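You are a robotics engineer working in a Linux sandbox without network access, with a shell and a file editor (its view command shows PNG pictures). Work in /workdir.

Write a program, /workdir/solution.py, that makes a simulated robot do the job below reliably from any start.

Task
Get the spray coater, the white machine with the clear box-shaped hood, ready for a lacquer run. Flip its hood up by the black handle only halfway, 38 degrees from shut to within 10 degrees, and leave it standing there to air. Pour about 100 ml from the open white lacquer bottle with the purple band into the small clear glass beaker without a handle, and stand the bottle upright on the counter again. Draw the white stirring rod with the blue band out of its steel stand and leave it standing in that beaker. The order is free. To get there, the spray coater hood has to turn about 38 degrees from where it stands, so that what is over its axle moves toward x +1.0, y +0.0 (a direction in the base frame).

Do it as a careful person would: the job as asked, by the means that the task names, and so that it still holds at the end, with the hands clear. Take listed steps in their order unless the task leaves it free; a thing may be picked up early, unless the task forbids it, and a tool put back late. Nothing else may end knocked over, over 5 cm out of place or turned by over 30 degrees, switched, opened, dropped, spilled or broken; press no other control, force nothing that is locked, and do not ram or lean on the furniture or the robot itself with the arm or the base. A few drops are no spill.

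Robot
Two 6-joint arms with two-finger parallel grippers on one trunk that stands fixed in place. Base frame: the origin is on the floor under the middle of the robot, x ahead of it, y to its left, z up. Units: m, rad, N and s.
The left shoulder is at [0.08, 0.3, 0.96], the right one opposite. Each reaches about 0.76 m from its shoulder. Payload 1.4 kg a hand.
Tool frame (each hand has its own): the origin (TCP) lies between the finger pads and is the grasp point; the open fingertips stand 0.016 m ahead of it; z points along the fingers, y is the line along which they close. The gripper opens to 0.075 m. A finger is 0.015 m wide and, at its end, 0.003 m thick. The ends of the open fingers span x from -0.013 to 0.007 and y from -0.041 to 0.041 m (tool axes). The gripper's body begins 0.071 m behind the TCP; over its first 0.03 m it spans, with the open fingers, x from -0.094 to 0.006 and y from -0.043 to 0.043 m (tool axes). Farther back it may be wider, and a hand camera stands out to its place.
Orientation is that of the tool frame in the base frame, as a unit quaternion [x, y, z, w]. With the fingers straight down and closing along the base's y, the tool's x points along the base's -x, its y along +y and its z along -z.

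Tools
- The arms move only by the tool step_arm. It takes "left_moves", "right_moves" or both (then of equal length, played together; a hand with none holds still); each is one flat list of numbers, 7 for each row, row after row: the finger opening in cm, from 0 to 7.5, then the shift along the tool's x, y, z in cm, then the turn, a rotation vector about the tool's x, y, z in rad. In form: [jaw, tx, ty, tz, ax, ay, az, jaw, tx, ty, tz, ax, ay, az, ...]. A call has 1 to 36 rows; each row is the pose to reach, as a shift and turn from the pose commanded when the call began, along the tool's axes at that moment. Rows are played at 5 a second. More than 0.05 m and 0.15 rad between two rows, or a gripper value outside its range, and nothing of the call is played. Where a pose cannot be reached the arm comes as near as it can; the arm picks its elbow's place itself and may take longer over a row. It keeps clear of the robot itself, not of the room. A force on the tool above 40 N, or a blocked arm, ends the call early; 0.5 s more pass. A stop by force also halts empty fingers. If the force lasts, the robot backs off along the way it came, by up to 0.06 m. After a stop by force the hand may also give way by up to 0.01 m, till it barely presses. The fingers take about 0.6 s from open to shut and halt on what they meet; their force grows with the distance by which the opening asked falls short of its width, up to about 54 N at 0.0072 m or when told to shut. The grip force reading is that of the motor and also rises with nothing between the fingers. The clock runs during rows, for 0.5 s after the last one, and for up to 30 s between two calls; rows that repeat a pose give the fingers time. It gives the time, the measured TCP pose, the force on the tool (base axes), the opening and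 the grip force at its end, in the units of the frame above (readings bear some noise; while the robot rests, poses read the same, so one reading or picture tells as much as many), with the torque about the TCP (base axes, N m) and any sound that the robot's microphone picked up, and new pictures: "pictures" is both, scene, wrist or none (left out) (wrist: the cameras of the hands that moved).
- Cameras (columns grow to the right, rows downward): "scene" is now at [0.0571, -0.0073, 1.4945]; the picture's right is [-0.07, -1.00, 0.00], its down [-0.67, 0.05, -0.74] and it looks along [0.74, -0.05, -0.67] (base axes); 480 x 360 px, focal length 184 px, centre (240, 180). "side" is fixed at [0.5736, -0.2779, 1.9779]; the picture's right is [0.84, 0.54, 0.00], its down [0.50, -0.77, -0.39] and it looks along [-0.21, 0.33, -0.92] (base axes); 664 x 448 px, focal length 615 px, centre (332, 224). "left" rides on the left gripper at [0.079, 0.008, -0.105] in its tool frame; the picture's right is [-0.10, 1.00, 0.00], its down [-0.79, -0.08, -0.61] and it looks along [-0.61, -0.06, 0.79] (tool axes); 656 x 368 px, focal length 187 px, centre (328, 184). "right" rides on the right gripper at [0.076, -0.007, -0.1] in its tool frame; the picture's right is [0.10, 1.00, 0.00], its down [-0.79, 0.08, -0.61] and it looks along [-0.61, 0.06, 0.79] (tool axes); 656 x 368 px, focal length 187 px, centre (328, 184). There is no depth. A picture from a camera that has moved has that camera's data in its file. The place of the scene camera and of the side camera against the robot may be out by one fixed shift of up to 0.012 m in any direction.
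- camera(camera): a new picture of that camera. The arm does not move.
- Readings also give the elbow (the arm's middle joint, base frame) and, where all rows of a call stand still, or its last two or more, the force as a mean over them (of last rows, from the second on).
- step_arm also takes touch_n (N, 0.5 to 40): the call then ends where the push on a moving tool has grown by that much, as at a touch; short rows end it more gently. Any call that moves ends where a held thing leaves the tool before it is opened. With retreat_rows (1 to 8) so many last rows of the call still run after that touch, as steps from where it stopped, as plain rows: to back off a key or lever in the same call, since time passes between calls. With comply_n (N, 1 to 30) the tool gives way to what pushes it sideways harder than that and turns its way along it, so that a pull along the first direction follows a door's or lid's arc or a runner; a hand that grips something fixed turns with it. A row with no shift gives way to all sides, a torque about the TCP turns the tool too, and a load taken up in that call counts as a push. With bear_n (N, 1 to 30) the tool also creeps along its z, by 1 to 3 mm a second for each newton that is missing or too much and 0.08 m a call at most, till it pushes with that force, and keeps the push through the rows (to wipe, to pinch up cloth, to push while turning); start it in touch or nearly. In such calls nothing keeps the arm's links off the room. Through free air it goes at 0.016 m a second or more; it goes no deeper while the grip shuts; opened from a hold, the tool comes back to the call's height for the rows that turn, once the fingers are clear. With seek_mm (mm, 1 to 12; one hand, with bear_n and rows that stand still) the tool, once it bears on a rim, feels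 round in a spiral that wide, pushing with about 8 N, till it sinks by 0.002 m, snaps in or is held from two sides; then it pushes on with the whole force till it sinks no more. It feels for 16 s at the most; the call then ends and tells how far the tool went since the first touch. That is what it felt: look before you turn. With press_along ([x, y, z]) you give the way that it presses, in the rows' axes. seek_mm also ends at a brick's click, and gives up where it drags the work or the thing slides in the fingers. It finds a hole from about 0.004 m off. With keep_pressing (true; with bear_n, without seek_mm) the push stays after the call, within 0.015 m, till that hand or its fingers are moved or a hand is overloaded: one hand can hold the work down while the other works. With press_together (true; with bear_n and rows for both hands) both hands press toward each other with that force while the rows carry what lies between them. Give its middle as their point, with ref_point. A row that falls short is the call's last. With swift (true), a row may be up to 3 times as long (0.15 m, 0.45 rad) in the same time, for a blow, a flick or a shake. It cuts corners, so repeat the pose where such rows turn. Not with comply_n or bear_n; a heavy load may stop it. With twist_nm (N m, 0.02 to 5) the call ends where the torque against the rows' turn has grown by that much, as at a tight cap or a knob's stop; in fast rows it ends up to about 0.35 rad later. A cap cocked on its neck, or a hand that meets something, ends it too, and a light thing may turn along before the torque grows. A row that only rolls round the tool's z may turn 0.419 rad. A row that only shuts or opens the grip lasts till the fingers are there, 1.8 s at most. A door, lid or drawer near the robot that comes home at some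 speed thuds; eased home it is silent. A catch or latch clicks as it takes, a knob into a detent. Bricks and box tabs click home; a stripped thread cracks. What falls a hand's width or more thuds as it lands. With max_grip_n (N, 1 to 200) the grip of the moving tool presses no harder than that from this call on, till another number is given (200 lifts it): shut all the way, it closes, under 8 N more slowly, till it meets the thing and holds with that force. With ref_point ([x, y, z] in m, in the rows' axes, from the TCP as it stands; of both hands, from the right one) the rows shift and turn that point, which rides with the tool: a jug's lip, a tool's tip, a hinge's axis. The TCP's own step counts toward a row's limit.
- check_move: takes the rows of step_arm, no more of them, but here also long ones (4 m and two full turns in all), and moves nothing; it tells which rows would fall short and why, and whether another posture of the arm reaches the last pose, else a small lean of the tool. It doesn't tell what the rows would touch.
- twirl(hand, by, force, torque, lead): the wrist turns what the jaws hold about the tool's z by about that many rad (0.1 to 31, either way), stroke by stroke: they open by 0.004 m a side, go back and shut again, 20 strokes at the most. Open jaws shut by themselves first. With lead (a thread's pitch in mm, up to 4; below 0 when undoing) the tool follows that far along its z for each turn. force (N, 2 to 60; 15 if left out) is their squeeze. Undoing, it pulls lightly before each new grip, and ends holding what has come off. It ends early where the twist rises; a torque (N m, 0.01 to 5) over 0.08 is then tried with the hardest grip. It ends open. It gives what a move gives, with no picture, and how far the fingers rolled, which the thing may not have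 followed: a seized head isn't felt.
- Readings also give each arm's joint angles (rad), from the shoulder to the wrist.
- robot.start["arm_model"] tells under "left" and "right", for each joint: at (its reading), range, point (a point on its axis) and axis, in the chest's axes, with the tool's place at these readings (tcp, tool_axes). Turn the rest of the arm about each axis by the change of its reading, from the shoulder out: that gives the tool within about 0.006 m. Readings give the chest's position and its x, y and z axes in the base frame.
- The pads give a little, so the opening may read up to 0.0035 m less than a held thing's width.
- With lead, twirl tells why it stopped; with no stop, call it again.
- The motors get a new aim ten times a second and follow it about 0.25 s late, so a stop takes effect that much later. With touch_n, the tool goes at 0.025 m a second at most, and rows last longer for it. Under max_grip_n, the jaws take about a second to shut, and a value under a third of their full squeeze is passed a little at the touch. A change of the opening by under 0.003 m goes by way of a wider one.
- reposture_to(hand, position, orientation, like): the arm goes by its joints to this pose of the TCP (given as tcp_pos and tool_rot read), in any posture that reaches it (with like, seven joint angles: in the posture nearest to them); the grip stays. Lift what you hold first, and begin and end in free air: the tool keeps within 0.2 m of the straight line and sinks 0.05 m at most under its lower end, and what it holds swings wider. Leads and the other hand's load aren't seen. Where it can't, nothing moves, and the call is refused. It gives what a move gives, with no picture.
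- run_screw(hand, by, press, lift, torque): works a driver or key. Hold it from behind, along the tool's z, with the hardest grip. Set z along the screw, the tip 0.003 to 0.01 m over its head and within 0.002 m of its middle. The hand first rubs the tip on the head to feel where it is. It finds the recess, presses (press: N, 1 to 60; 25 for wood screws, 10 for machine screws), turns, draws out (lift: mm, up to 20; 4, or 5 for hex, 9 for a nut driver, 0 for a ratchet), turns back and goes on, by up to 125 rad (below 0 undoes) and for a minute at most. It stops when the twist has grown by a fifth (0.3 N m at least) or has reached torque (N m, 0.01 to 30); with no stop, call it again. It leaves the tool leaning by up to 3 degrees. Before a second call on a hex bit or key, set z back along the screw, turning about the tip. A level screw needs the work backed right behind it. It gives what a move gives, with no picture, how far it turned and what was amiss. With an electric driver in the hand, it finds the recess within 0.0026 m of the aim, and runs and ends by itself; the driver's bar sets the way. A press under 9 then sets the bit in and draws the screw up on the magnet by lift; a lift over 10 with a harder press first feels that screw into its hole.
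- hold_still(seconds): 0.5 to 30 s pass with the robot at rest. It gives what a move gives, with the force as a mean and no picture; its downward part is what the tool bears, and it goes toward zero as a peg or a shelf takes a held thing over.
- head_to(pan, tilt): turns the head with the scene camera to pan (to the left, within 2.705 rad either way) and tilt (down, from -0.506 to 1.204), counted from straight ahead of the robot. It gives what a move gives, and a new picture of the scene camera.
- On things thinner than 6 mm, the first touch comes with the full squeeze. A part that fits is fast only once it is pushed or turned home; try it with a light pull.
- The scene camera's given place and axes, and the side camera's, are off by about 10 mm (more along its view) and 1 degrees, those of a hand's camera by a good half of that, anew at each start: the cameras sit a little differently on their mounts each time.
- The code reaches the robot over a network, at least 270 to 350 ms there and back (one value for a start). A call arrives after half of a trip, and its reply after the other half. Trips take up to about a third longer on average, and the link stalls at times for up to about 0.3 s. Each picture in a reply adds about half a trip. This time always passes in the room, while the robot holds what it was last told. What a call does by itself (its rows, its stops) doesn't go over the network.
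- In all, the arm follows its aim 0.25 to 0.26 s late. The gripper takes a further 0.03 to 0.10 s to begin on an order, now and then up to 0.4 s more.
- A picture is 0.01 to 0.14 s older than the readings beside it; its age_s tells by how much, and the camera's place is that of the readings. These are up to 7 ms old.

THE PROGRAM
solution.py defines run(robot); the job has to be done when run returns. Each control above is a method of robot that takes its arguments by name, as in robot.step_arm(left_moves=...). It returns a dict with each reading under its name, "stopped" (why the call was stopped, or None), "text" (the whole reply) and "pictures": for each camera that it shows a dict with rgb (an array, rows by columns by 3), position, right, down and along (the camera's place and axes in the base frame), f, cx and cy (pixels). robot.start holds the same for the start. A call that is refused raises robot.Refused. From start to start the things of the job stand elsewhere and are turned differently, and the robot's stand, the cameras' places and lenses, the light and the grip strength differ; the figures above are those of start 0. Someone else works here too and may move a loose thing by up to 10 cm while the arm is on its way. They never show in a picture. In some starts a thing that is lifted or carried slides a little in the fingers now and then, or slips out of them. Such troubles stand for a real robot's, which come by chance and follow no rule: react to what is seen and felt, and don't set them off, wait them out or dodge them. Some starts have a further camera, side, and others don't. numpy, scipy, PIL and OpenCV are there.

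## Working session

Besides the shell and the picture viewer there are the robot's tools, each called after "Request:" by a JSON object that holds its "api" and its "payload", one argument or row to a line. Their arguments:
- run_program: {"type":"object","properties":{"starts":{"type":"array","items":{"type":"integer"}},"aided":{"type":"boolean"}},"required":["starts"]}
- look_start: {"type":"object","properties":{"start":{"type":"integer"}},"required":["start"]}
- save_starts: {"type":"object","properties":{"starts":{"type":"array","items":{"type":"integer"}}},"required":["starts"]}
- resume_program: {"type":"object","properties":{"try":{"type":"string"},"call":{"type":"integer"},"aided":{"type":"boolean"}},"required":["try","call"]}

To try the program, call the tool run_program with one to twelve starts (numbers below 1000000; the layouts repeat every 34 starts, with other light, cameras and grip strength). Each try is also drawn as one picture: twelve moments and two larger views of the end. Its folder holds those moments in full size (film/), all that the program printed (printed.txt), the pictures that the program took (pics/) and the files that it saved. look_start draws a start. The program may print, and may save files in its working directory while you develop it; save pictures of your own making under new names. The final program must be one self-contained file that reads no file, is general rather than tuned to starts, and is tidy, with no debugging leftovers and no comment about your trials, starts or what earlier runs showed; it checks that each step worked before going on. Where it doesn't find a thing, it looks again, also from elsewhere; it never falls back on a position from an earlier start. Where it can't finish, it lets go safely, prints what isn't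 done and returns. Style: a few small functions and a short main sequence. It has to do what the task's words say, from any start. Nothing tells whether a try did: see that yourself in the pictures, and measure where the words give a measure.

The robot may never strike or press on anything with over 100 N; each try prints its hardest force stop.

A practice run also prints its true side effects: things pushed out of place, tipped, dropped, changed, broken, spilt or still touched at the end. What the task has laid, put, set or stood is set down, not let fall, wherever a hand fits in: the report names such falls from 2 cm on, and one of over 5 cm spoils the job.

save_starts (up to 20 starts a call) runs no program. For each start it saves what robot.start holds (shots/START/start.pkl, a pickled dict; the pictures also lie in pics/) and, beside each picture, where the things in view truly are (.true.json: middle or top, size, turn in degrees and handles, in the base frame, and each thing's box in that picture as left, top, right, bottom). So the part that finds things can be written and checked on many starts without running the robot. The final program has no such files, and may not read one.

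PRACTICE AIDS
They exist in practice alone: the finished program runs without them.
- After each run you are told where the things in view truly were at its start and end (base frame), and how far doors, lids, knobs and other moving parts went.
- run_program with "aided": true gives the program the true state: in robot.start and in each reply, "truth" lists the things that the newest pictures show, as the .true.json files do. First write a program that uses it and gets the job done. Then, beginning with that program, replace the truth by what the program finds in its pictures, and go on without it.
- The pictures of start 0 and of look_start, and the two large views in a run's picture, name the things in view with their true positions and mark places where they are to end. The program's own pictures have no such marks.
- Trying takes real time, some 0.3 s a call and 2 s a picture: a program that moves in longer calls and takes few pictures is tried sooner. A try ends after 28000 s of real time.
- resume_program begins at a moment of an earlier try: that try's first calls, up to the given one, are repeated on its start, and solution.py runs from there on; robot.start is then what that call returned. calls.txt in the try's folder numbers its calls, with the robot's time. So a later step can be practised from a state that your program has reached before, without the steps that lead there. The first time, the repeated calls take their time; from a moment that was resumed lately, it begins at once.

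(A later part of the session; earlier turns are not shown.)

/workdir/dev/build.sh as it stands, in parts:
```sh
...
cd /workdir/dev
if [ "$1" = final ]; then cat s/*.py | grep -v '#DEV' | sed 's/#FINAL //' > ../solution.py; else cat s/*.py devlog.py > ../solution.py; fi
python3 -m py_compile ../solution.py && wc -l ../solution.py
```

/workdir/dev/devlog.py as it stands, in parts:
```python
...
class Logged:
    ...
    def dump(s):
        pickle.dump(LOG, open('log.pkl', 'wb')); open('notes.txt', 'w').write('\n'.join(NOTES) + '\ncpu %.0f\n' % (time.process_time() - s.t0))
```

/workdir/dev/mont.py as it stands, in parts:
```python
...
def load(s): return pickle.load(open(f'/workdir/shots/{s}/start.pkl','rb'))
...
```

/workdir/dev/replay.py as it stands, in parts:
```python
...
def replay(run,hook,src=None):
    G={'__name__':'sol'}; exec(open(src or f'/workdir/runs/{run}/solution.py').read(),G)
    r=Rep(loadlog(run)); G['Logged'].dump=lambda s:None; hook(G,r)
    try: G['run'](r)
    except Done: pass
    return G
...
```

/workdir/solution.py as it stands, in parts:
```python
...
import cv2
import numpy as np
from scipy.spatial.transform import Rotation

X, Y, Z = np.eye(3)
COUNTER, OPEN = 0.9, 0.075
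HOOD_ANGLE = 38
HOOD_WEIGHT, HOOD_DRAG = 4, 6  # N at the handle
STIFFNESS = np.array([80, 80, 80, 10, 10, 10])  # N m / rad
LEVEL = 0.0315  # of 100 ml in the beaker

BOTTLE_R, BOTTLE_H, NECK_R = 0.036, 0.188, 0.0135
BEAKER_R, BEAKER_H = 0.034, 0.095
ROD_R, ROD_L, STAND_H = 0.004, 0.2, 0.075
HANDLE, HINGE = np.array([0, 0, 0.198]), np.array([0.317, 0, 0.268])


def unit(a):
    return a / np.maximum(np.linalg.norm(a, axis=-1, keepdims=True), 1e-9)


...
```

View /workdir/runs/021_start520115/film.png

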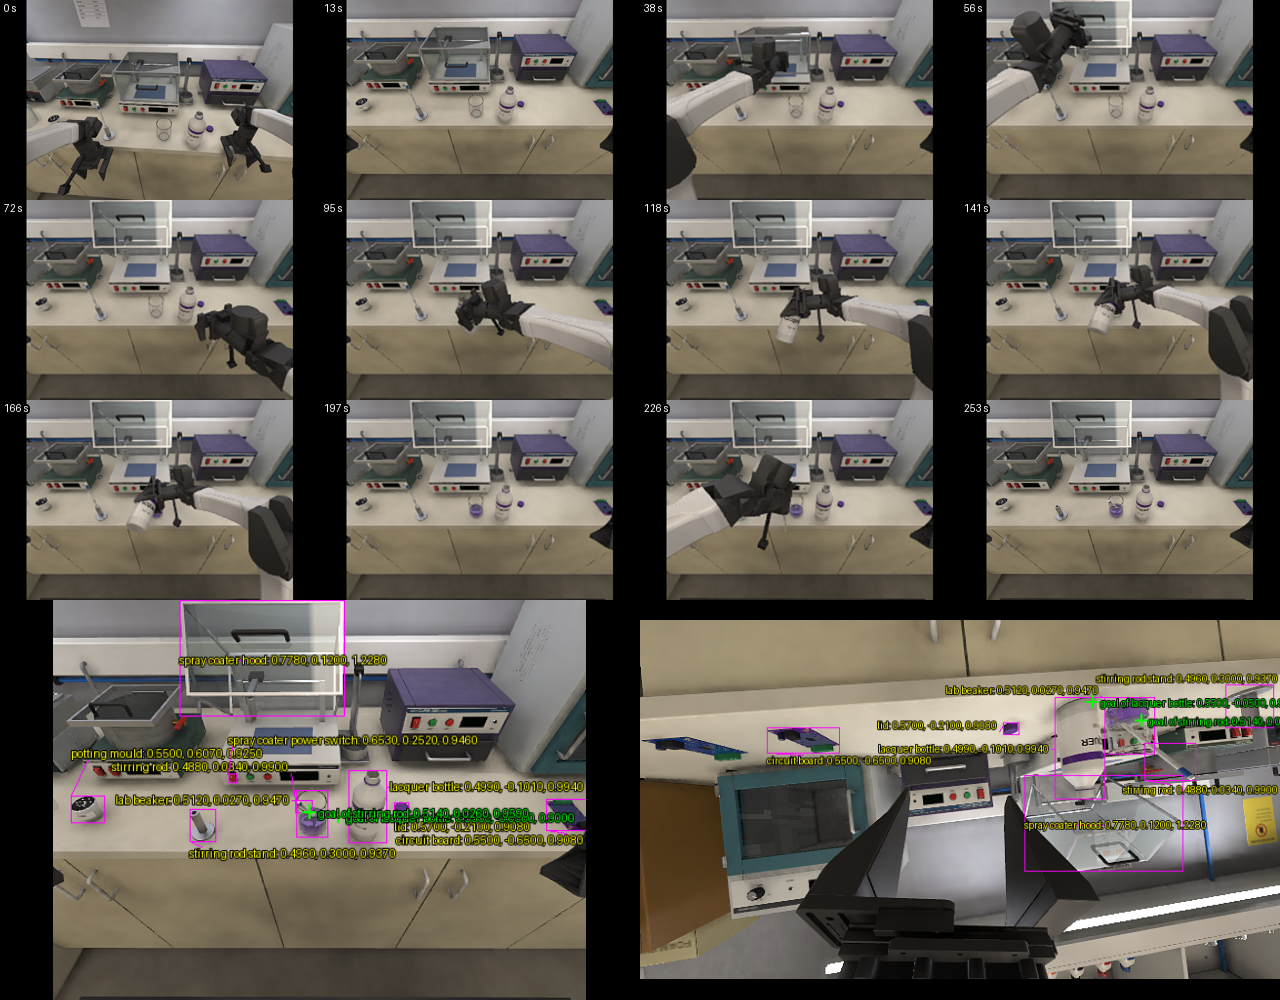

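```bash
cd /workdir/runs; for r in 021_start278821 021_start285949 021_start33675 021_start400803 021_start591884 020_start631 020_start523; do echo == $r; grep -E "pour_lacquer/(take/set_jaw|move|persist/pour/travel|persist/pour/move|persist/put)|plan pour" $r/notes.txt | sed 's/attempt.persist.pour_lacquer.//' | awk 'NR<=8 || /put/' | cut -c1-130; done; sed -n 30,40p 021_start520115/calls.txt | cut -c1-400
```

```text
== 021_start278821
 28 t80 take/set_jaw r p[ 527 -271  992] lag[3 0 2] sag[-0.1 -0.6  0.3] op70.2 
 29 t82 move r p[ 514 -273  997] lag[16  0 51] sag[ 0.7 -8.7 -0.2] op70.2 
 30 t84 move r p[ 531 -274 1040] lag[11  1 58] sag[  1.  -10.3  -0.2] op70.2 
      plan pour ['right', np.float64(21.730332541295088), 64, -1] room 21
 32 t93 persist/pour/travel/move r p[ 393    8 1062] lag[11  9 33] sag[ 4.5 -6.3  0.8] op70.2 
 33 t94 persist/pour/move r p[ 395   16 1037] lag[ 8  9 35] sag[ 5.  -5.7  0.7] op70.2 
 34 t97 persist/pour/move r p[ 385   21 1044] lag[ 5  7 30] sag[ 4.3 -4.   1.3] op70.2 
 35 t98 persist/pour/move r p[ 395   20 1049] lag[ 1  4 26] sag[ 3.7 -3.   1.9] op70.2 
 79 t167 persist/put_bottle/travel/move r p[ 512 -267 1027] lag[16  1 39] sag[ 0.7 -7.5  0. ] op70.1 
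 80 t168 persist/put_bottle/look/picture r p[ 512 -267 1028] lag[15  1 38] sag[ 0.7 -7.4  0. ] op70.1 
 81 t170 persist/put_bottle/move r p[ 526 -272 1027] lag[11  0 28] sag[ 0.1 -6.2 -0.4] op70.1 
 82 t171 persist/put_bottle/move r p[ 522 -275 1004] lag[10  1 29] sag[ 0.2 -6.1  0.1] op70.1 
 83 t174 persist/put_bottle/move r p[ 522 -273  992] lag[ 0  0 -4] sag[0.2 0.2 0.2] op70.1 
 84 t175 persist/put_bottle/let_go/move r p[ 522 -273  992] lag[0 0 0] sag[-0.1  0.1 -0.1] op70.1 
 85 t177 persist/put_bottle/let_go/set_jaw r p[ 522 -274  992] lag[0 0 0] sag[0.  0.1 0. ] op75.2 
 86 t180 persist/put_bottle/let_go/move r p[ 455 -274 1020] lag[-4  1 -1] sag[ 0.1  0.5 -0.1] op75.2 
== 021_start285949
 28 t84 take/set_jaw r p[467 -54 986] lag[4 1 3] sag[ 0.  -1.   0.1] op71.0 
 29 t86 move r p[459 -60 996] lag[12  7 49] sag[ 5.  -7.5 -0.4] op71.0 
 30 t87 move r p[ 469  -53 1033] lag[10  6 57] sag[ 5.8 -8.4 -0.7] op71.0 
      plan pour ['right', np.float64(20.50420285971512), 72, -1] room 22
 32 t96 persist/pour/travel/move r p[ 419   85 1040] lag[ 7  8 41] sag[ 4.7 -6.5  1.2] op69.9 
 33 t97 persist/pour/move r p[ 416   88 1026] lag[ 7  8 40] sag[ 4.5 -6.   1.3] op69.9 
 34 t99 persist/pour/move r p[ 407   92 1034] lag[ 2  6 32] sag[ 4.  -3.8  1.8] op69.9 
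 35 t101 persist/pour/move r p[ 414   90 1036] lag[ 0  4 27] sag[ 3.8 -2.6  1.8] op69.9 
 75 t163 persist/put_bottle/travel/move r p[ 459  -51 1036] lag[10  3 29] sag[ 3.8 -5.2 -1.1] op68.9 
 76 t164 persist/put_bottle/look/picture r p[ 459  -51 1036] lag[10  3 30] sag[ 3.8 -5.2 -1.1] op68.9 
 77 t166 persist/put_bottle/move r p[ 467  -54 1012] lag[10  3 27] sag[ 3.5 -5.3 -1. ] op68.9 
 78 t167 persist/put_bottle/move r p[465 -56 998] lag[11  5 26] sag[ 3.2 -5.2 -0.8] op68.9 
 79 t170 persist/put_bottle/move r p[466 -54 988] lag[ 0  0 -7] sag[-0.5  0.   0.1] op68.9 
 80 t171 persist/put_bottle/let_go/move r p[466 -54 988] lag[0 0 0] sag[-0.  0. -0.] op68.9 
 81 t172 persist/put_bottle/let_go/set_jaw r p[466 -54 988] lag[0 0 0] sag[-0.  0. -0.] op74.4 
 82 t175 persist/put_bottle/let_go/move r p[ 400  -64 1015] lag[-2 -2  1] sag[-0.1 -0.3 -0.2] op74.4 
== 021_start33675
 28 t82 take/set_jaw r p[465 -17 990] lag[3 2 2] sag[ 0.3 -0.4  0.2] op70.8 
 29 t84 move r p[458 -22 997] lag[11  8 48] sag[ 5.2 -6.1 -0.7] op70.8 
 30 t85 move r p[ 468  -14 1040] lag[ 9  5 53] sag[ 6.2 -7.1 -0.9] op70.8 
      plan pour ['right', 20, 72, -1] room 21
 32 t93 persist/pour/travel/move r p[ 384  209 1027] lag[ 7 11 53] sag[ 7.5 -5.9  0.8] op70.8 
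 33 t94 persist/pour/move r p[ 384  215 1028] lag[ 6 11 52] sag[ 7.5 -5.4  0.5] op70.8 
 34 t97 persist/pour/move r p[ 375  221 1038] lag[ 3  8 42] sag[ 6.2 -3.6  0.8] op70.8 
 35 t98 persist/pour/move r p[ 382  218 1037] lag[ 1  5 38] sag[ 5.4 -3.1  1.3] op70.8 
 73 t155 persist/put_bottle/travel/move r p[ 457  -16 1045] lag[ 9  6 32] sag[ 4.3 -4.8 -0.2] op70.7 
 74 t156 persist/put_bottle/look/picture r p[ 457  -16 1045] lag[10  6 32] sag[ 4.3 -4.8 -0.2] op70.7 
 75 t158 persist/put_bottle/move r p[ 465  -14 1020] lag[10  4 27] sag[ 3.6 -4.6 -0.9] op70.7 
 76 t159 persist/put_bottle/move r p[ 464  -17 1003] lag[10  4 25] sag[ 3.5 -4.7 -1. ] op70.7 
 77 t162 persist/put_bottle/move r p[462 -17 990] lag[ 2  0 -4] sag[ 0.1 -0.1 -0.3] op70.7 
 78 t162 persist/put_bottle/let_go/move r p[462 -17 990] lag[0 0 0] sag[-0.  0.  0.] op70.7 
 79 t164 persist/put_bottle/let_go/set_jaw r p[462 -17 990] lag[0 0 0] sag[ 0.  -0.   0.2] op75.0 
 80 t166 persist/put_bottle/let_go/move r p[ 396  -28 1016] lag[-3 -2  0] sag[-0.   0.3 -0.1] op75.0 
== 021_start400803
 28 t83 take/set_jaw r p[ 516 -117  979] lag[3 1 0] sag[ 0.  -0.1  0.2] op70.7 
 29 t85 move r p[ 504 -122  984] lag[14  4 46] sag[ 3.6 -7.3 -0.5] op70.7 
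 30 t87 move r p[ 517 -117 1027] lag[13  2 51] sag[ 4.  -8.3 -1. ] op70.7 
      plan pour ['right', np.float64(19.197859086816848), 72, -1] room 21
 32 t96 persist/pour/travel/move r p[ 424    2 1038] lag[10  8 37] sag[ 3.8 -6.9  1.3] op70.7 
 33 t97 persist/pour/move r p[ 423    6 1025] lag[10  9 37] sag[ 3.9 -6.8  1.5] op70.7 
 34 t99 persist/pour/move r p[ 416   14 1036] lag[ 4  5 26] sag[ 3.6 -3.5  1.7] op70.7 
 35 t101 persist/pour/move r p[ 426   10 1033] lag[-1  4 24] sag[ 3.3 -2.5  2. ] op70.7 
 75 t164 persist/put_bottle/travel/move r p[ 508 -115 1027] lag[11  3 24] sag[ 2.8 -5.2 -0.2] op70.6 
 76 t165 persist/put_bottle/look/picture r p[ 508 -115 1027] lag[11  3 24] sag[ 2.8 -5.2 -0.1] op70.6 
 77 t167 persist/put_bottle/move r p[ 514 -117 1000] lag[11  1 26] sag[ 2.3 -5.4 -1.1] op70.6 
 78 t168 persist/put_bottle/move r p[ 515 -120  989] lag[11  2 27] sag[ 2.4 -5.3 -1.2] op70.6 
 79 t171 persist/put_bottle/move r p[ 515 -120  979] lag[ 0  2 -6] sag[0.  0.5 0.1] op70.6 
 80 t172 persist/put_bottle/let_go/move r p[ 514 -120  980] lag[ 0 -1  0] sag[-0.   0.  -0.2] op70.6 
 81 t173 persist/put_bottle/let_go/set_jaw r p[ 514 -120  980] lag[ 0 -1  0] sag[-0.   0.  -0.2] op74.7 
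 82 t176 persist/put_bottle/let_go/move r p[ 445 -120 1004] lag[-2  0 -1] sag[-0.1  0.3 -0.4] op74.7 
== 021_start591884
 28 t82 take/set_jaw r p[ 526 -143  994] lag[4 1 2] sag[-0.1 -0.5  0. ] op71.3 
 29 t84 move r p[ 519 -146 1000] lag[12  4 50] sag[ 3.3 -7.7 -0.4] op71.3 
 30 t85 move r p[ 529 -141 1042] lag[10  3 56] sag[ 4.  -9.  -0.6] op71.3 
      plan pour ['right', np.float64(20.160428182636632), 72, -1] room 21
 32 t95 persist/pour/travel/move r p[ 388   -2 1056] lag[ 9  7 38] sag[ 3.9 -6.5  1.2] op70.5 
 33 t96 persist/pour/move r p[ 388    2 1043] lag[ 8  6 33] sag[ 4.  -6.1  1.2] op70.5 
 34 t98 persist/pour/move r p[ 381    6 1047] lag[ 2  4 26] sag[ 3.4 -3.3  1.5] op70.5 
 35 t100 persist/pour/move r p[ 387    4 1047] lag[ 0  2 23] sag[ 3.2 -1.9  1.9] op69.6 
 77 t165 persist/put_bottle/travel/move r p[ 520 -141 1028] lag[13  4 36] sag[ 2.9 -6.5 -0.5] op68.8 
 78 t166 persist/put_bottle/look/picture r p[ 520 -141 1028] lag[13  4 36] sag[ 2.8 -6.5 -0.4] op68.8 
 79 t168 persist/put_bottle/move r p[ 530 -142 1022] lag[13  4 36] sag[ 2.6 -6.3 -0.6] op68.8 
 80 t169 persist/put_bottle/move r p[ 534 -141 1017] lag[10  2 27] sag[ 2.2 -5.4 -0.6] op68.8 
 81 t172 persist/put_bottle/move r p[ 530 -143  996] lag[ 1  1 -4] sag[ 0.2  0.3 -0.1] op68.8 
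 82 t173 persist/put_bottle/let_go/move r p[ 529 -142  997] lag[ 0 -1 -1] sag[-0.1  0.  -0.1] op68.8 
 83 t174 persist/put_bottle/let_go/set_jaw r p[ 529 -143  997] lag[0 0 0] sag[ 0.  0. -0.] op75.1 
 84 t177 persist/put_bottle/let_go/move r p[ 463 -142 1024] lag[-4 -1 -1] sag[-0.1  0.2 -0.3] op75.1 
== 020_start631
 28 t81 take/set_jaw r p[ 501 -154  968] lag[4 0 2] sag[ 0.  -0.5  0. ] op70.0 
 29 t83 move r p[ 491 -159  981] lag[15  5 44] sag[ 3.2 -7.5 -0.4] op70.0 
 30 t85 move r p[ 503 -153 1018] lag[14  4 50] sag[ 3.7 -8.6 -0.9] op70.0 
      plan pour ['right', np.float64(20.699008510059603), 64, -1] room 21
 32 t95 persist/pour/travel/move r p[ 337   16 1030] lag[11 11 35] sag[ 5.4 -6.   0.9] op70.0 
 33 t96 persist/pour/move r p[ 334   23 1014] lag[11 11 36] sag[ 5.6 -5.3  0.4] op70.0 
 34 t98 persist/pour/move r p[ 325   29 1020] lag[ 8  9 32] sag[ 5.  -4.2  0.9] op70.0 
 35 t100 persist/pour/move r p[ 333   26 1026] lag[ 6  7 28] sag[ 4.3 -3.8  1.3] op70.0 
 78 t169 persist/put_bottle/travel/move r p[ 492 -149 1010] lag[14  4 31] sag[ 2.6 -6.  -0.4] op69.6 
 79 t170 persist/put_bottle/look/picture r p[ 492 -149 1010] lag[14  4 31] sag[ 2.6 -6.  -0.3] op69.6 
 80 t172 persist/put_bottle/move r p[ 500 -151  997] lag[12  1 26] sag[ 2.  -5.5 -1. ] op69.6 
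 81 t173 persist/put_bottle/move r p[ 499 -155  980] lag[12  2 26] sag[ 2.3 -5.8 -0.9] op69.6 
 82 t176 persist/put_bottle/move r p[ 498 -154  969] lag[ 1  0 -5] sag[-0.1  0.2  0. ] op69.6 
 83 t177 persist/put_bottle/let_go/move r p[ 498 -154  969] lag[0 0 0] sag[-0. -0.  0.] op69.6 
 84 t178 persist/put_bottle/let_go/set_jaw r p[ 498 -154  969] lag[0 0 0] sag[-0.  -0.  -0.2] op74.9 
 85 t181 persist/put_bottle/let_go/move r p[ 430 -153  996] lag[-3 -1 -2] sag[-0.1  0.3 -0.2] op74.9 
== 020_start523
 15 t36 attempt/persist/raise_hood/pour_lacquer/take/set_jaw r p[567   2 980] lag[ 1  1 -2] sag[-0.3  0.1  0.1] op68.8 
 16 t38 attempt/persist/raise_hood/pour_lacquer/move r p[556  -4 987] lag[11  5 42] sag[ 4.2 -5.8 -0.8] op68.8 
 17 t40 attempt/persist/raise_hood/pour_lacquer/move r p[ 568    4 1016] lag[ 9  2 56] sag[ 5.5 -7.6 -1.3] op68.8 
      plan pour ['right', np.float64(16.974782841709256), 64, -1] room 21
 19 t50 attempt/persist/raise_hood/pour_lacquer/persist/pour/travel/move r p[ 360  171 1040] lag[ 6 11 41] sag[ 6.7 -5.   0.3] op6
 20 t51 attempt/persist/raise_hood/pour_lacquer/persist/pour/move r p[ 357  180 1025] lag[ 7 11 42] sag[ 7.1 -4.4  0.4] op68.8 
 21 t53 attempt/persist/raise_hood/pour_lacquer/persist/pour/move r p[ 349  184 1025] lag[ 6 11 43] sag[ 6.8 -3.4  0.6] op68.8 
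 22 t55 attempt/persist/raise_hood/pour_lacquer/persist/pour/move r p[ 359  183 1032] lag[ 4  8 41] sag[ 6.2 -3.3  0.7] op68.8 
 63 t122 attempt/persist/raise_hood/pour_lacquer/persist/put_bottle/travel/move r p[ 528    4 1041] lag[ 7  4 26] sag[ 3.7 -4.4 -0
 64 t123 attempt/persist/raise_hood/pour_lacquer/persist/put_bottle/look/picture r p[ 528    4 1041] lag[ 7  4 26] sag[ 3.7 -4.4 -
 65 t125 attempt/persist/raise_hood/pour_lacquer/persist/put_bottle/move r p[ 533    3 1006] lag[ 7  2 25] sag[ 3.1 -4.3 -1. ] op6
 66 t126 attempt/persist/raise_hood/pour_lacquer/persist/put_bottle/move r p[532   1 993] lag[ 7  2 24] sag[ 3.1 -4.6 -1.1] op68.8
 67 t128 attempt/persist/raise_hood/pour_lacquer/persist/put_bottle/move r p[531   1 981] lag[ 2  0 -5] sag[ 0.  -0.2 -0.1] op68.8
 68 t130 attempt/persist/raise_hood/pour_lacquer/persist/put_bottle/let_go/move r p[531   1 981] lag[0 0 0] sag[-0.  -0.  -0.2] op
 69 t131 attempt/persist/raise_hood/pour_lacquer/persist/put_bottle/let_go/set_jaw r p[531   1 981] lag[0 0 0] sag[-0.  -0.  -0.2]
 70 t133 attempt/persist/raise_hood/pour_lacquer/persist/put_bottle/let_go/move r p[ 463    2 1000] lag[-4 -1  3] sag[-0.   0.1 -0
30 87.6 s step_arm
31 94.7 s step_arm
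32 102.0 s step_arm
33 103.4 s head_to
34 110.8 s step_arm
35 112.0 s step_arm
36 114.5 s step_arm
37 116.5 s step_arm
38 118.2 s step_arm
39 119.2 s step_arm
40 122.7 s step_arm
```

```bash
cd /workdir/dev; cat wp.py; python3 - <<'E'
import pickle
L=pickle.load(open('../runs/021_start520115/log.pkl','rb'))
for i in (29,30,31,32,33,35):
    print(i,L[i-1][0]); print(L[i-1][1]['text'][:900]); print()
E
```

```text
# wp.py COLS run:i run:i ... -> wrist/scene pictures of log entries (notes index)
import sys
from mont import *
ims=[]; C={}
for a in sys.argv[2:]:
    run,i=a.split(':'); L=C.setdefault(run,None) or loadlog(run); C[run]=L
    w,r=L[int(i)-1]; k,p=list(r['pictures'].items())[0]; im=p['rgb'] if k=='scene' else p['rgb'][::-1,::-1]
    im=np.ascontiguousarray(im); cv2.putText(im,a[-12:],(4,14),0,0.5,(255,255,0),1); ims.append(im)
save('/tmp/a.png',mont(ims,int(sys.argv[1])))
29 attempt/persist/pour_lacquer/move
t: 84.7
left_tcp_pos: [0.2633, 0.4135, 1.087]
left_tool_rot: [-0.009, 0.92, 0.002, 0.392]
left_force: [0.4, -1.1, -1.5]
left_moment: [0.03, -0.02, 0.05]
left_opening: 0.0319
left_finger_force: 0.0
left_joint angles: [-0.78, -0.531, 0.0, 1.909, 1.119, 1.047, -0.583]
left_elbow: [-0.0196, 0.2203, 1.1868]
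right_tcp_pos: [0.4737, -0.1101, 1.012]
right_tool_rot: [-0.129, 0.82, 0.104, 0.548]
right_force: [-0.3, 0.2, -8.9]
right_moment: [0.06, -0.16, -0.04]
right_opening: 0.0708
right_finger_force: 53.5
right_joint angles: [0.464, -0.035, 0.0, 2.168, -0.173, 1.684, 0.079]
right_elbow: [0.0713, -0.2967, 1.2237]
right joints allow a turn about the tool's z of: [1.92, -2.094]
chest position: [0.0004, 0.0003, 0.9598]
chest axes: [[1.0, 0.0, -0.0001], [0.0, 1.0, 0.0], [0.0001, 0.0, 1.0]]
head pan, tilt: [0.002, 0.801]

30 attempt/persist/pour_lacquer/move
t: 86.6
left_tcp_pos: [0.2633, 0.4135, 1.0871]
left_tool_rot: [-0.009, 0.92, 0.002, 0.392]
left_force: [0.3, -0.2, -1.9]
left_moment: [0.03, 0.0, 0.04]
left_opening: 0.0319
left_finger_force: 0.0
left_joint angles: [-0.78, -0.531, 0.0, 1.909, 1.119, 1.047, -0.583]
left_elbow: [-0.0196, 0.2203, 1.1868]
right_tcp_pos: [0.4861, -0.1034, 1.0548]
right_tool_rot: [-0.123, 0.789, 0.119, 0.591]
right_force: [1.6, 1.2, -6.6]
right_moment: [-0.02, -0.03, -0.02]
right_opening: 0.0708
right_finger_force: 54.1
right_joint angles: [0.463, -0.054, 0.0, 2.108, -0.204, 1.676, 0.073]
right_elbow: [0.0622, -0.2975, 1.2236]
right joints allow a turn about the tool's z of: [1.92, -2.094]
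chest position: [0.0004, 0.0003, 0.9598]
chest axes: [[1.0, 0.0, -0.0001], [0.0, 1.0, 0.0], [0.0001, 0.0, 1.0]]
head pan, tilt: [0.002, 0.801]

31 attempt/persist/pour_lacquer/look/picture
t: 87.6
left_tcp_pos: [0.2633, 0.4135, 1.0871]
left_tool_rot: [-0.009, 0.92, 0.002, 0.392]
left_force: [0.1, -2.4, -0.6]
left_mean force: [0.1, -1.15, -1.72]
left_moment: [0.02, -0.02, 0.05]
left_opening: 0.0319
left_finger_force: 0.1
left_joint angles: [-0.78, -0.531, 0.0, 1.909, 1.119, 1.047, -0.583]
left_elbow: [-0.0196, 0.2203, 1.1868]
right_tcp_pos: [0.4862, -0.1034, 1.0549]
right_tool_rot: [-0.123, 0.789, 0.119, 0.591]
right_force: [0.4, 0.6, -6.4]
right_mean force: [0.95, 0.89, -6.9]
right_moment: [0.0, -0.03, 0.0]
right_opening: 0.0708
right_finger_force: 53.8
right_joint angles: [0.463, -0.054, 0.0, 2.108, -0.206, 1.676, 0.073]
right_elbow: [0.0622, -0.2975, 1.2236]
right joints allow a turn about the tool's z of: [1.92, -2.094]
chest position: [0.0004, 0.0003, 0.9598]
chest axes: [[1.0, 0.0, -0.0001], [0.0, 1.0, 0.0], [0.0001, 0.0, 1.0]]
head pan, tilt: [0.002, 0.801]

32 attempt/persist/pour_lacquer/persist/pour/travel/move
t: 94.7
left_tcp_pos: [0.2632, 0.4136, 1.0872]
left_tool_rot: [-0.009, 0.92, 0.002, 0.392]
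left_force: [-0.6, -0.5, 0.2]
left_moment: [0.0, -0.01, -0.05]
left_opening: 0.0319
left_finger_force: 0.1
left_joint angles: [-0.78, -0.531, 0.0, 1.909, 1.119, 1.047, -0.583]
left_elbow: [-0.0196, 0.2203, 1.1868]
right_tcp_pos: [0.3984, 0.0719, 1.0359]
right_tool_rot: [-0.438, 0.695, 0.278, 0.499]
right_force: [-0.1, 0.3, -1.6]
right_moment: [0.06, -0.03, -0.01]
right_opening: 0.0701
right_finger_force: 50.5
right_joint angles: [0.749, 0.126, 0.0, 1.927, -0.108, 1.267, -0.169]
right_elbow: [0.0992, -0.2645, 1.2198]
right joints allow a turn about the tool's z of: [2.269, -1.745]
chest position: [0.0003, 0.0003, 0.9598]
chest axes: [[1.0, 0.0, -0.0001], [0.0, 1.0, 0.0], [0.0001, 0.0, 1.0]]
head pan, tilt: [0.002, 0.801]
stops so far: 1
stopped in row 23 (right hand): the arm was blocked; the comman

33 attempt/persist/pour_lacquer/persist/survey/park/travel/move
t: 102.0
left_tcp_pos: [0.2632, 0.4136, 1.0872]
left_tool_rot: [-0.009, 0.92, 0.002, 0.392]
left_force: [0.4, 0.3, -1.5]
left_moment: [0.02, 0.03, -0.02]
left_opening: 0.0319
left_finger_force: 0.0
left_joint angles: [-0.78, -0.531, 0.0, 1.909, 1.119, 1.047, -0.583]
left_elbow: [-0.0196, 0.2203, 1.1868]
right_tcp_pos: [0.3549, -0.379, 1.0671]
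right_tool_rot: [0.072, 0.794, 0.076, 0.598]
right_force: [0.1, 0.8, -3.2]
right_moment: [-0.04, 0.03, -0.03]
right_opening: 0.0695
right_finger_force: 46.9
right_joint angles: [-0.565, -0.688, 0.0, 2.445, 0.145, 0.997, 0.031]
right_elbow: [-0.062, -0.2211, 1.1653]
right joints allow a turn about the tool's z of: [1.92, -2.094]
chest position: [0.0003, 0.0002, 0.9598]
chest axes: [[1.0, 0.0, -0.0001], [0.0, 1.0, 0.0001], [0.0001, -0.0001, 1.0]]
head pan, tilt: [0.002, 0.801]
stops so far: 1

35 attempt/persist/pour_lacquer/persist/pour/travel/move
t: 110.8
left_tcp_pos: [0.2632, 0.4136, 1.0872]
left_tool_rot: [-0.009, 0.92, 0.002, 0.392]
left_force: [0.5, -0.5, -0.5]
left_moment: [-0.01, -0.01, 0.02]
left_opening: 0.0319
left_finger_force: 0.0
left_joint angles: [-0.78, -0.529, 0.0, 1.909, 1.119, 1.047, -0.583]
left_elbow: [-0.0196, 0.2203, 1.1868]
right_tcp_pos: [0.3878, 0.0513, 1.0595]
right_tool_rot: [-0.46, 0.681, 0.264, 0.505]
right_force: [-3.9, -2.2, -5.6]
right_moment: [0.17, -0.07, -0.03]
right_opening: 0.0678
right_finger_force: 49.7
right_joint angles: [0.731, 0.024, 0.0, 1.936, -0.01, 1.25, -0.239]
right_elbow: [0.0807, -0.2787, 1.2225]
right joints allow a turn about the tool's z of: [2.269, -1.745]
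chest position: [0.0003, 0.0003, 0.9598]
chest axes: [[1.0, 0.0, -0.0001], [0.0, 1.0, 0.0], [0.0001, 0.0, 1.0]]
head pan, tilt: [0.002, 0.801]
stops so far: 1
```

```bash
cd /workdir/dev; python3 - <<'E'
import pickle,glob
for f in sorted(glob.glob('../runs/0[12]*/log.pkl')):
    try: L=pickle.load(open(f,'rb'))
    except Exception as e: continue
    for i,(w,r) in enumerate(L):
        if r.get('stopped'): print(f[8:26],i+1,w[-40:],'|',r['stopped'])
E
grep -h "stopped" ../runs/0[12]*/notes.txt | cut -c1-200
```

```text
010_start26/log.pk 21 raise_hood/swing_hood/press | stopped in row 2 (right hand): the arm was blocked (hand on something outside); the commanded pose is now the measured one
016_start13/log.pk 72 persist/raise_hood/swing_hood | stopped in row 31 (left hand): the arm was blocked (hand on something outside); the commanded pose is now the measured one
020_start523/log.p 79 attempt/persist/raise_hood/swing_hood | stopped in row 29 (left hand): the arm was blocked (hand on something outside); the commanded pose is now the measured one
021_start285949/lo 15 attempt/persist/raise_hood/swing_hood | stopped in row 24 (left hand): the arm was blocked (hand on something outside); the commanded pose is now the measured one
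021_start520115/lo 32 st/pour_lacquer/persist/pour/travel/move | stopped in row 23 (right hand): the arm was blocked; the commanded pose is now the measured one
 21 t46 raise_hood/swing_hood/press r p[ 635  -99 1115] lag[-21  -8  99] sag[  7.1 -13.9  -1.6] op9.4 stopped in row 2 (right hand): the arm was blocked (hand on something outside); the commanded pose
down 16.0 dq [-0.1  7.   3.2 12.3 -4.5  5.4] lag 125 sag 19.0 F [2.0, 1.3, 2.6] stopped in row 3 (right hand): the arm was blocked
down+push 15.0 dq [  0.2   8.1   4.1   3.1 -23.7   4.1] lag 163 sag 27.0 F [-1.5, 0.1, 0.8] stopped in row 3 (right hand): the arm was blocked
side 16.0 dq [  7.    4.3  -0.4   4.4 -10.8   3.4] lag 120 sag 18.2 F [3.1, -0.6, 0.5] stopped in row 3 (right hand): the arm was blocked
down 17.0 rows 1+12 dq [-0.1  7.2  4.  12.7 -4.8  5.4] lag 133 sag 20.3 p [ 638.  -100.2 1106.3] stopped in row 13 
minlag 19.0 rows 1+12 dq [-0.3  7.6  3.7 17.2 -1.1  6.8] lag 138 sag 23.4 p [ 638.1 -100.4 1105.9] stopped in row 13 
down+push 14.0 rows 1+12 dq [  0.3   8.8   1.5   4.7 -21.    4.3] lag 153 sag 24.5 p [ 637.6  -98.4 1106.3] stopped in row 13 
ramp 17 rows 7+3 dq [-0.2  7.4  3.4 12.9 -4.4  5.5] lag 133 sag 20.2 p [ 637.7  -98.9 1105.9] stopped in row 10 
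ramp 20 rows 8+3 dq [-0.2  8.5  4.3 15.6 -5.5  6.5] lag 155 sag 24.2 p [ 638.4  -99.1 1105.8] stopped in row 11 
ramp 25 rows 10+3 dq [-0.1 12.1  3.1 20.1 -5.   8. ] lag 193 sag 30.0 p [ 637.8  -98.2 1105.7] stopped in row 13 
 72 t160 persist/raise_hood/swing_hood l p[ 563  144 1175] lag[-3  1 81] sag[ -3.3 -15.   -0.6] op9.7 stopped in row 31 (left hand): the arm was blocked (hand on something outside); the commanded pose
      TROUBLE stopped in row 31 (left hand): the arm was blocked (hand on something outside); the commanded pose is now the measured one
 79 t161 attempt/persist/raise_hood/swing_hood l p[ 567  143 1164] lag[-4  1 82] sag[ -3.6 -14.6  -0.8] op9.9 stopped in row 29 (left hand): the arm was blocked (hand on something outside); the comman
      TROUBLE stopped in row 29 (left hand): the arm was blocked (hand on something outside); the commanded pose is now the measured one
 15 t38 attempt/persist/raise_hood/swing_hood l p[ 566   82 1171] lag[-2  3 58] sag[-3.5 -9.2 -0.6] op9.5 stopped in row 24 (left hand): the arm was blocked (hand on something outside); the commanded 
 32 t95 attempt/persist/pour_lacquer/persist/pour/travel/move r p[ 398   72 1036] lag[16 14 74] sag[ 10.1 -11.3   1.1] op70.1 stopped in row 23 (right hand): the arm was blocked; the commanded pose is
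      TROUBLE stopped in row 23 (right hand): the arm was blocked; the commanded pose is now the measured one
```

```bash
cd /workdir/runs; for r in 021_* 020_*; do echo "$r: $(grep -E '^ +held' $r/notes.txt | awk '{print}' | sed 's/ *held //' | awk 'NR==1||NR==2||NR%12==0{printf "%s | ",$0} END{print $0}' | cut -c1-260)"; done; grep -E "put_bottle|held" 021_start520115/notes.txt | tail -10 | sed 's/attempt.persist.pour_lacquer.//' | cut -c1-140; cat ../dev/replay.py
```

```text
021_start278821: 0.65 [73.2  0.  34.5] 21.7 | 0.59 [73.9  0.  33.3] 20.8 | 0.69 [74.2  0.  32.8] 20.6 | 0.71 [74.2  0.  32.7] 20.3 | 0.6 [73.6  0.  33.4] 20.8
021_start285949: 0.61 [71.2  0.  31.1] 20.5 | 0.62 [72.8  0.  30.5] 21.2 | 0.65 [72.8  0.  30.8] 22.0 | 0.58 [73.   0.  30.7] 22.4
021_start33675: 0.36 [50.6  0.  18.2] 20.1 | 0.54 [76.5  0.  29.3] 20.5 | 0.49 [76.9  0.  29. ] 20.4 | 0.37 [78.   0.  12.5] 8.3
021_start400803: 0.41 [76.8  0.  27.9] 19.2 | 0.57 [76.7  0.  29.2] 20.0 | 0.68 [76.8  0.  29.3] 20.5 | 0.41 [77.1  0.  26.4] 18.3
021_start520115: 0.71 [76.7  0.  27.8] 20.2 | 0.52 [88.3  0.  19.9] 22.5 | 0.48 [88.3  0.  21.2] 23.9 | 0.48 [88.4  0.  21.4] 24.0 | 0.41 [88.6  0.  19.3] 22.2
021_start591884: 0.49 [75.4  0.  28.6] 20.2 | 0.41 [77.5  0.  27.4] 20.3 | 0.53 [76.3  0.  25.4] 21.5 | 0.45 [78.1  0.  27.3] 21.5 | 0.45 [78.1  0.  27.3] 21.5
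020_start236: 0.54 [74.1  0.  28.1] 18.9 | 0.59 [74.   0.  28.5] 19.3 | 0.67 [74.6  0.  27.5] 18.5 | 0.53 [73.4  0.  29.8] 20.3
020_start309: 0.48 [69.   0.  27.6] 19.8 | 0.48 [71.4  0.  27.8] 21.2 | 0.58 [69.4  0.  25.8] 18.5 | 0.58 [69.1  0.  26.4] 19.2 | 0.49 [69.   0.  27.7] 19.7
020_start344: 0.6 [72.9  0.  30. ] 21.7 | 0.64 [72.9  0.  30.6] 22.3 | 0.73 [73.   0.  30.1] 21.8 | 0.56 [72.1  0.  32.1] 23.3
020_start418: 0.56 [73.4  0.  29.5] 19.8 | 0.65 [73.9  0.  28.8] 19.3 | 0.75 [73.5  0.  29.4] 19.8 | 0.52 [73.2  0.  30.4] 20.5
020_start523: 0.44 [81.   0.  22.2] 17.0 | 0.51 [80.5  0.  25. ] 18.9 | 0.54 [80.6  0.  24.8] 18.5 | 0.45 [81.3  0.  22.5] 17.0
020_start631: 0.58 [72.6  0.  30.8] 20.7 | 0.57 [73.1  0.  28.3] 18.7 | 0.63 [72.2  0.  33.1] 23.0 | 0.62 [72.3  0.  31.4] 21.2 | 0.49 [73.5  0.  30. ] 20.0
      held 0.47 [88.9  0.  20.9] 23.7
 83 t183 persist/put_bottle/travel/move r p[ 491  -98 1056] lag[ 4 -3  2] sag[-2.  -0.1 -0.3] op67.8 
 84 t184 persist/put_bottle/look/picture r p[ 491  -98 1056] lag[ 4 -3  2] sag[-2.  -0.2 -0.2] op67.8 
      held 0.41 [88.6  0.  19.3] 22.2
 85 t186 persist/put_bottle/move r p[ 501  -98 1046] lag[ 0 -5 -3] sag[-2.3  0.1 -0.4] op67.8 
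 86 t187 persist/put_bottle/move r p[ 499 -100 1026] lag[-1 -7 -1] sag[-2.5  0.1 -0.6] op67.8 
 87 t188 persist/put_bottle/move r p[ 501  -95 1017] lag[-4 -6 -5] sag[-1.8  0.6 -0.3] op67.8 
 88 t189 persist/put_bottle/let_go/move r p[ 504  -92 1018] lag[-2 -3 -1] sag[-1.6  0.2 -0. ] op67.8 
 89 t191 persist/put_bottle/let_go/set_jaw r p[ 509  -88 1032] lag[ -8  -6 -16] sag[-3.2  3.2 -0.3] op75.2 
 90 t193 persist/put_bottle/let_go/move r p[ 447 -112 1067] lag[-11  -8 -23] sag[-4.5  5.7 -0.7] op75.2 
# replays a run's own program on its log; keeps the views given to lacquer_level
import sys,os,pickle,copy
from mont import loadlog
class Done(BaseException): pass
class Rep:
    Refused=KeyError
    def __init__(s,L): s.L=L; s.start=L[0][1]; s.i=0
    def __getattr__(s,n):
        def call(**k):
            s.i+=1
            if s.i>=len(s.L): raise Done
            return s.L[s.i][1]
        return call
def replay(run,hook,src=None):
    G={'__name__':'sol'}; exec(open(src or f'/workdir/runs/{run}/solution.py').read(),G)
    r=Rep(loadlog(run)); G['Logged'].dump=lambda s:None; hook(G,r)
    try: G['run'](r)
    except Done: pass
    return G
if __name__=='__main__':
    for run in sys.argv[1:]:
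        out=[]
        def hook(G,r):
            f=G['lacquer_level']
            def g(v,place):
                lv=f(v,place); out.append(dict(i=r.i+1,rgb=v.rgb,p=v.p.copy(),R=v.R.copy(),f=v.f,centre=v.centre,place=place.copy(),lv=lv)); return lv
            G['lacquer_level']=g
            def stop(*a): raise Done
            G['put_bottle']=stop
        replay(run,hook); pickle.dump(out,open(f'cap/{run}.pkl','wb')); print(run,[round(1000*o['lv'],1) for o in out],flush=True)
```

```bash
cd /workdir/dev; cat > t90.py <<'E'
import replay as RP, numpy as np, pickle
calls=[]
def hook(G,r):
    cls=type(r)
    def ga(s,n):
        def call(**k):
            s.i+=1; calls.append((s.i,n,k))
            if s.i>=34: raise RP.Done
            return s.L[s.i][1]
        return call
    cls.__getattr__=ga
RP.replay('021_start520115',hook)
np.set_printoptions(precision=2,suppress=True,linewidth=200)
for i,n,k in calls:
    if i==31:
        print(np.array(k['right_moves']).reshape(-1,7)); pickle.dump(k,open('/tmp/k31.pkl','wb'))
E
python3 t90.py
```

```text
Trying again, as stopped in row 23 (right hand): the arm was blocked; the commanded pose is now the measured one.
[[  0.    -0.79   0.6   -1.57   0.     0.     0.  ]
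 [  0.    -1.58   1.19  -3.15  -0.    -0.    -0.  ]
 [  0.    -2.36   1.79  -4.72  -0.    -0.    -0.  ]
 [  0.    -3.15   2.39  -6.3   -0.    -0.    -0.  ]
 [  0.    -3.94   2.99  -7.87  -0.    -0.    -0.  ]
 [  0.    -4.73   3.58  -9.45  -0.    -0.    -0.  ]
 [  0.    -5.52   4.18 -11.02  -0.    -0.    -0.  ]
 [  0.    -5.48   5.64 -10.49  -0.06  -0.    -0.02]
 [  0.    -5.44   7.1   -9.95  -0.12  -0.    -0.05]
 [  0.    -5.41   8.55  -9.42  -0.18  -0.01  -0.07]
 [  0.    -5.37  10.01  -8.88  -0.24  -0.01  -0.09]
 [  0.    -5.34  11.47  -8.35  -0.3   -0.01  -0.11]
 [  0.    -5.3   12.93  -7.81  -0.36  -0.01  -0.14]
 [  0.    -5.26  14.39  -7.28  -0.42  -0.02  -0.16]
 [  0.    -5.23  15.85  -6.74  -0.48  -0.02  -0.18]
 [  0.    -5.19  17.3   -6.21  -0.54  -0.02  -0.2 ]
 [  0.    -5.16  18.76  -5.67  -0.59  -0.02  -0.23]
 [  0.    -5.12  20.22  -5.14  -0.65  -0.02  -0.25]
 [  0.    -5.08  21.68  -4.6   -0.71  -0.03  -0.27]
 [  0.    -3.4   21.32  -3.74  -0.71  -0.03  -0.27]
 [  0.    -1.71  20.96  -2.87  -0.71  -0.03  -0.27]
 [  0.    -0.02  20.6   -2.    -0.71  -0.03  -0.27]
 [  0.     1.66  20.24  -1.13  -0.71  -0.03  -0.27]]
```

```bash
cd /workdir/dev; cp ../solution.py /tmp/solution_dev_021.py; python3 - <<'E'
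import pickle, numpy as np
k=pickle.load(open('/tmp/k31.pkl','rb'))
rows=np.array(k['right_moves']).reshape(-1,7).round(5).tolist()
open('../solution.py','w').write('''
import numpy as np
from scipy.spatial.transform import Rotation as Ro
ROWS=np.array(%r)
def show(t,r): print(t, r['t'], r['right_tcp_pos'], r['right_force'], r['right_opening'], r['right_finger_force'], r['right_joint angles'], r['stopped'])
def rel(rows,base):
    R=Ro.from_rotvec(base[4:]); out=[]
    for r in rows: out+=[0.,*R.inv().apply(r[1:4]-base[1:4]),*(R.inv()*Ro.from_rotvec(r[4:])).as_rotvec()]
    return [float(v) for v in out]
def run(robot):
    show('start',robot.start)
    base=np.zeros(7)
    for a,b in ((0,7),(7,19),(19,21),(21,23)):
        r=robot.step_arm(right_moves=rel(ROWS[a:b],base)); base=ROWS[b-1]; show((a,b),r)
    r=robot.step_arm(right_moves=[0.]*21); show('still',r)
    p=np.array(r['right_tcp_pos'])
    r=robot.reposture_to(hand='right',position=[float(v) for v in p+(0,0,0.04)],orientation=r['right_tool_rot'],like=r['right_joint angles']); show('repost',r); print(r['text'][-300:])
    r=robot.step_arm(right_moves=[0.]*21); show('still',r)
'''%rows)
E
```

```text
(no output)
```

Request:
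{"api": "resume_program", "payload": {
  "try": "021_start520115",
  "call": 30
}}

```text
start 520115: the program ran to its end; ended at 100 s after 7 calls; force stops 0; side effects: lacquer spare is still touched; picture: runs/022_start520115/film.png
truly, at the start (base frame, m): spray coater hood middle [0.777, 0.12, 1.112], turned to -0.0 degrees (shut 0.0, open 75.0); lacquer bottle middle [0.49, -0.115, 0.994], turned -135.0 degrees; lab beaker middle [0.512, 0.027, 0.947], turned -16.0 degrees; wash counter top [0.55, -0.05, 0.9], turned -90.0 degrees; stirring rod middle [0.495, 0.299, 1.008], turned -180.0 degrees; stirring rod stand middle [0.495, 0.299, 0.937], turned -180.0 degrees; lid middle [0.57, -0.21, 0.908], turned -180.0 degrees; spray coater power switch middle [0.653, 0.252, 0.946], turned to -7.0 degrees (shut -7.0, open 7.0); spray coater stop button middle [0.654, 0.154, 0.946], slid to -0.0 (shut 0.0, open 0.003); circuit board middle [0.55, -0.65, 0.908], turned -180.0 degrees; potting mould middle [0.55, 0.607, 0.925], turned -90.0 degrees; ultraviolet curing box start button middle [0.764, -0.308, 1.048], slid to -0.0 (shut 0.0, open 0.003); ultraviolet curing box power switch middle [0.763, -0.261, 1.048], turned to -7.0 degrees (shut -7.0, open 7.0); ultraviolet curing box stop button middle [0.764, -0.356, 1.048], slid to -0.0 (shut 0.0, open 0.003); ultraviolet curing box drawer middle [0.799, -0.37, 0.951], slid to 0.0 (shut 0.0, open 0.16); wash cupboard second door middle [0.46, 0.415, 0.493], turned to 0.0 degrees (shut 0.0, open 95.0)
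truly, at the end (base frame, m): spray coater hood middle [0.778, 0.12, 1.228], turned to 36.8 degrees (shut 0.0, open 75.0); lacquer bottle middle [0.396, 0.044, 1.017], turned -82.0 degrees; lab beaker middle [0.512, 0.027, 0.947], turned -16.0 degrees; wash counter top [0.55, -0.05, 0.9], turned -90.0 degrees; stirring rod middle [0.495, 0.299, 1.008], turned -180.0 degrees; stirring rod stand middle [0.495, 0.299, 0.937], turned -180.0 degrees; spray coater stop button middle [0.654, 0.154, 0.946], slid to -0.0 (shut 0.0, open 0.003); spray coater start button middle [0.654, 0.204, 0.946], slid to -0.0 (shut 0.0, open 0.003); lid middle [0.57, -0.21, 0.908], turned -180.0 degrees; spray coater power switch middle [0.653, 0.252, 0.946], turned to -7.0 degrees (shut -7.0, open 7.0); potting mould middle [0.55, 0.607, 0.925], turned -90.0 degrees
truly, parts that move: spray coater hood turns from 0 (shut) to 75 (open) degrees: -0 at the start, -0 to 36.8 on the way, 36.8 at the end; spray coater power switch turns from -7 (shut) to 7 (open) degrees: -7 at the start, -7 to -7 on the way, -7 at the end; spray coater stop button slides from 0 (shut) to 3 (open) mm: -0 at the start, -0 to -0 on the way, -0 at the end; ultraviolet curing box start button slides from 0 (shut) to 3 (open) mm: -0 at the start, -0 to -0 on the way, -0 at the end; ultraviolet curing box power switch turns from -7 (shut) to 7 (open) degrees: -7 at the start, -7 to -7 on the way, -7 at the end; ultraviolet curing box stop button slides from 0 (shut) to 3 (open) mm: -0 at the start, -0 to -0 on the way, -0 at the end; ultraviolet curing box drawer slides from 0 (shut) to 160 (open) mm: 0 at the start, 0 to 0 on the way, 0 at the end; wash cupboard second door turns from 0 (shut) to 95 (open) degrees: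 0 at the start, 0 to 0 on the way, 0 at the end
start 87.6 [0.4862, -0.1034, 1.0546] [1.0, 0.3, -6.0] 0.0707 53.7 [0.463, -0.054, 0.0, 2.108, -0.206, 1.676, 0.073] None
(0, 7) 90.0 [0.3838, -0.1028, 1.1348] [2.9, 1.6, -4.4] 0.0707 54.0 [0.667, -0.424, 0.0, 2.093, 0.161, 1.871, 0.094] None
(7, 19) 93.3 [0.3824, 0.0798, 1.1366] [-5.8, -6.1, -9.2] 0.0698 50.0 [0.798, 0.021, 0.0, 1.742, 0.051, 1.318, -0.166] None
(19, 21) 95.0 [0.3876, 0.0741, 1.0705] [-1.1, 0.3, -1.9] 0.0698 50.6 [0.771, 0.08, 0.0, 1.833, 0.033, 1.29, -0.166] stopped in row 2 (right hand): the arm was blocked; the commanded pose is now the measured one
(21, 23) 96.2 [0.3986, 0.0685, 1.0314] [-0.1, 1.0, -2.1] 0.0698 50.3 [0.745, 0.124, 0.0, 1.934, -0.101, 1.272, -0.173] None
still 97.6 [0.3986, 0.0684, 1.0313] [-0.2, -0.1, -2.7] 0.0698 50.4 [0.745, 0.124, 0.0, 1.934, -0.099, 1.272, -0.173] None
repost 98.8 [0.3892, 0.0591, 1.0307] [-2.5, -3.1, -7.8] 0.0698 50.6 [0.745, 0.124, 0.0, 1.838, 0.126, 1.279, -0.171] None
: 0.0698
right_finger_force: 50.6
right_joint angles: [0.745, 0.124, 0.0, 1.838, 0.126, 1.279, -0.171]
right_elbow: [0.0958, -0.2635, 1.2214]
chest position: [0.0004, 0.0003, 0.9598]
chest axes: [[1.0, 0.0, -0.0001], [0.0, 1.0, 0.0], [0.0001, 0.0, 1.0]]
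head pan, tilt: [0.002, 0.801]
stops so far: 1
still 100.2 [0.3892, 0.0592, 1.0309] [-2.5, -2.3, -6.5] 0.0698 49.8 [0.745, 0.124, 0.0, 1.838, 0.126, 1.278, -0.171] None
```

```bash
cd /workdir/dev; cp /tmp/solution_dev_021.py ../solution.py; A=""; for s in 285949 591884 520115 400803 33675 278821; do i=$(grep "dip_rod/look/picture" ../runs/021_start$s/notes.txt | head -1 | awk '{print $1}'); A="$A 021_start$s:$i"; grep -E "stand_rod/(take/set_jaw|move|persist)" ../runs/021_start$s/notes.txt | grep -oE "op[0-9.]+" | tr '\n' ' '; echo; done; python3 wp.py 2 $A
```

```text
op5.6 op5.6 op5.6 op5.6 op5.6 op5.6 op5.6 op5.6 op5.6 op5.6 op5.6 op5.5 op30.3 op30.3 
op6.2 op6.2 op6.2 op6.2 op6.2 op6.2 op6.2 op6.2 op6.2 op6.2 op6.2 op6.2 op30.0 op30.0 
op5.7 op5.7 op5.7 op5.7 op5.7 op5.7 op5.7 op5.7 op5.7 op5.7 op5.7 op5.7 op29.7 op29.7 
op6.1 op6.0 op6.0 op6.0 op6.0 op6.0 op6.0 op6.0 op6.0 op6.0 op6.0 op6.0 op29.4 op29.4 
op5.8 op5.8 op5.8 op5.8 op5.8 op5.8 op5.8 op5.8 op5.8 op5.8 op5.8 op5.8 op30.0 op30.0 
op5.8 op5.8 op5.8 op5.8 op5.8 op5.8 op5.8 op5.8 op5.8 op5.8 op5.8 op5.8 op29.5 op29.5 
```

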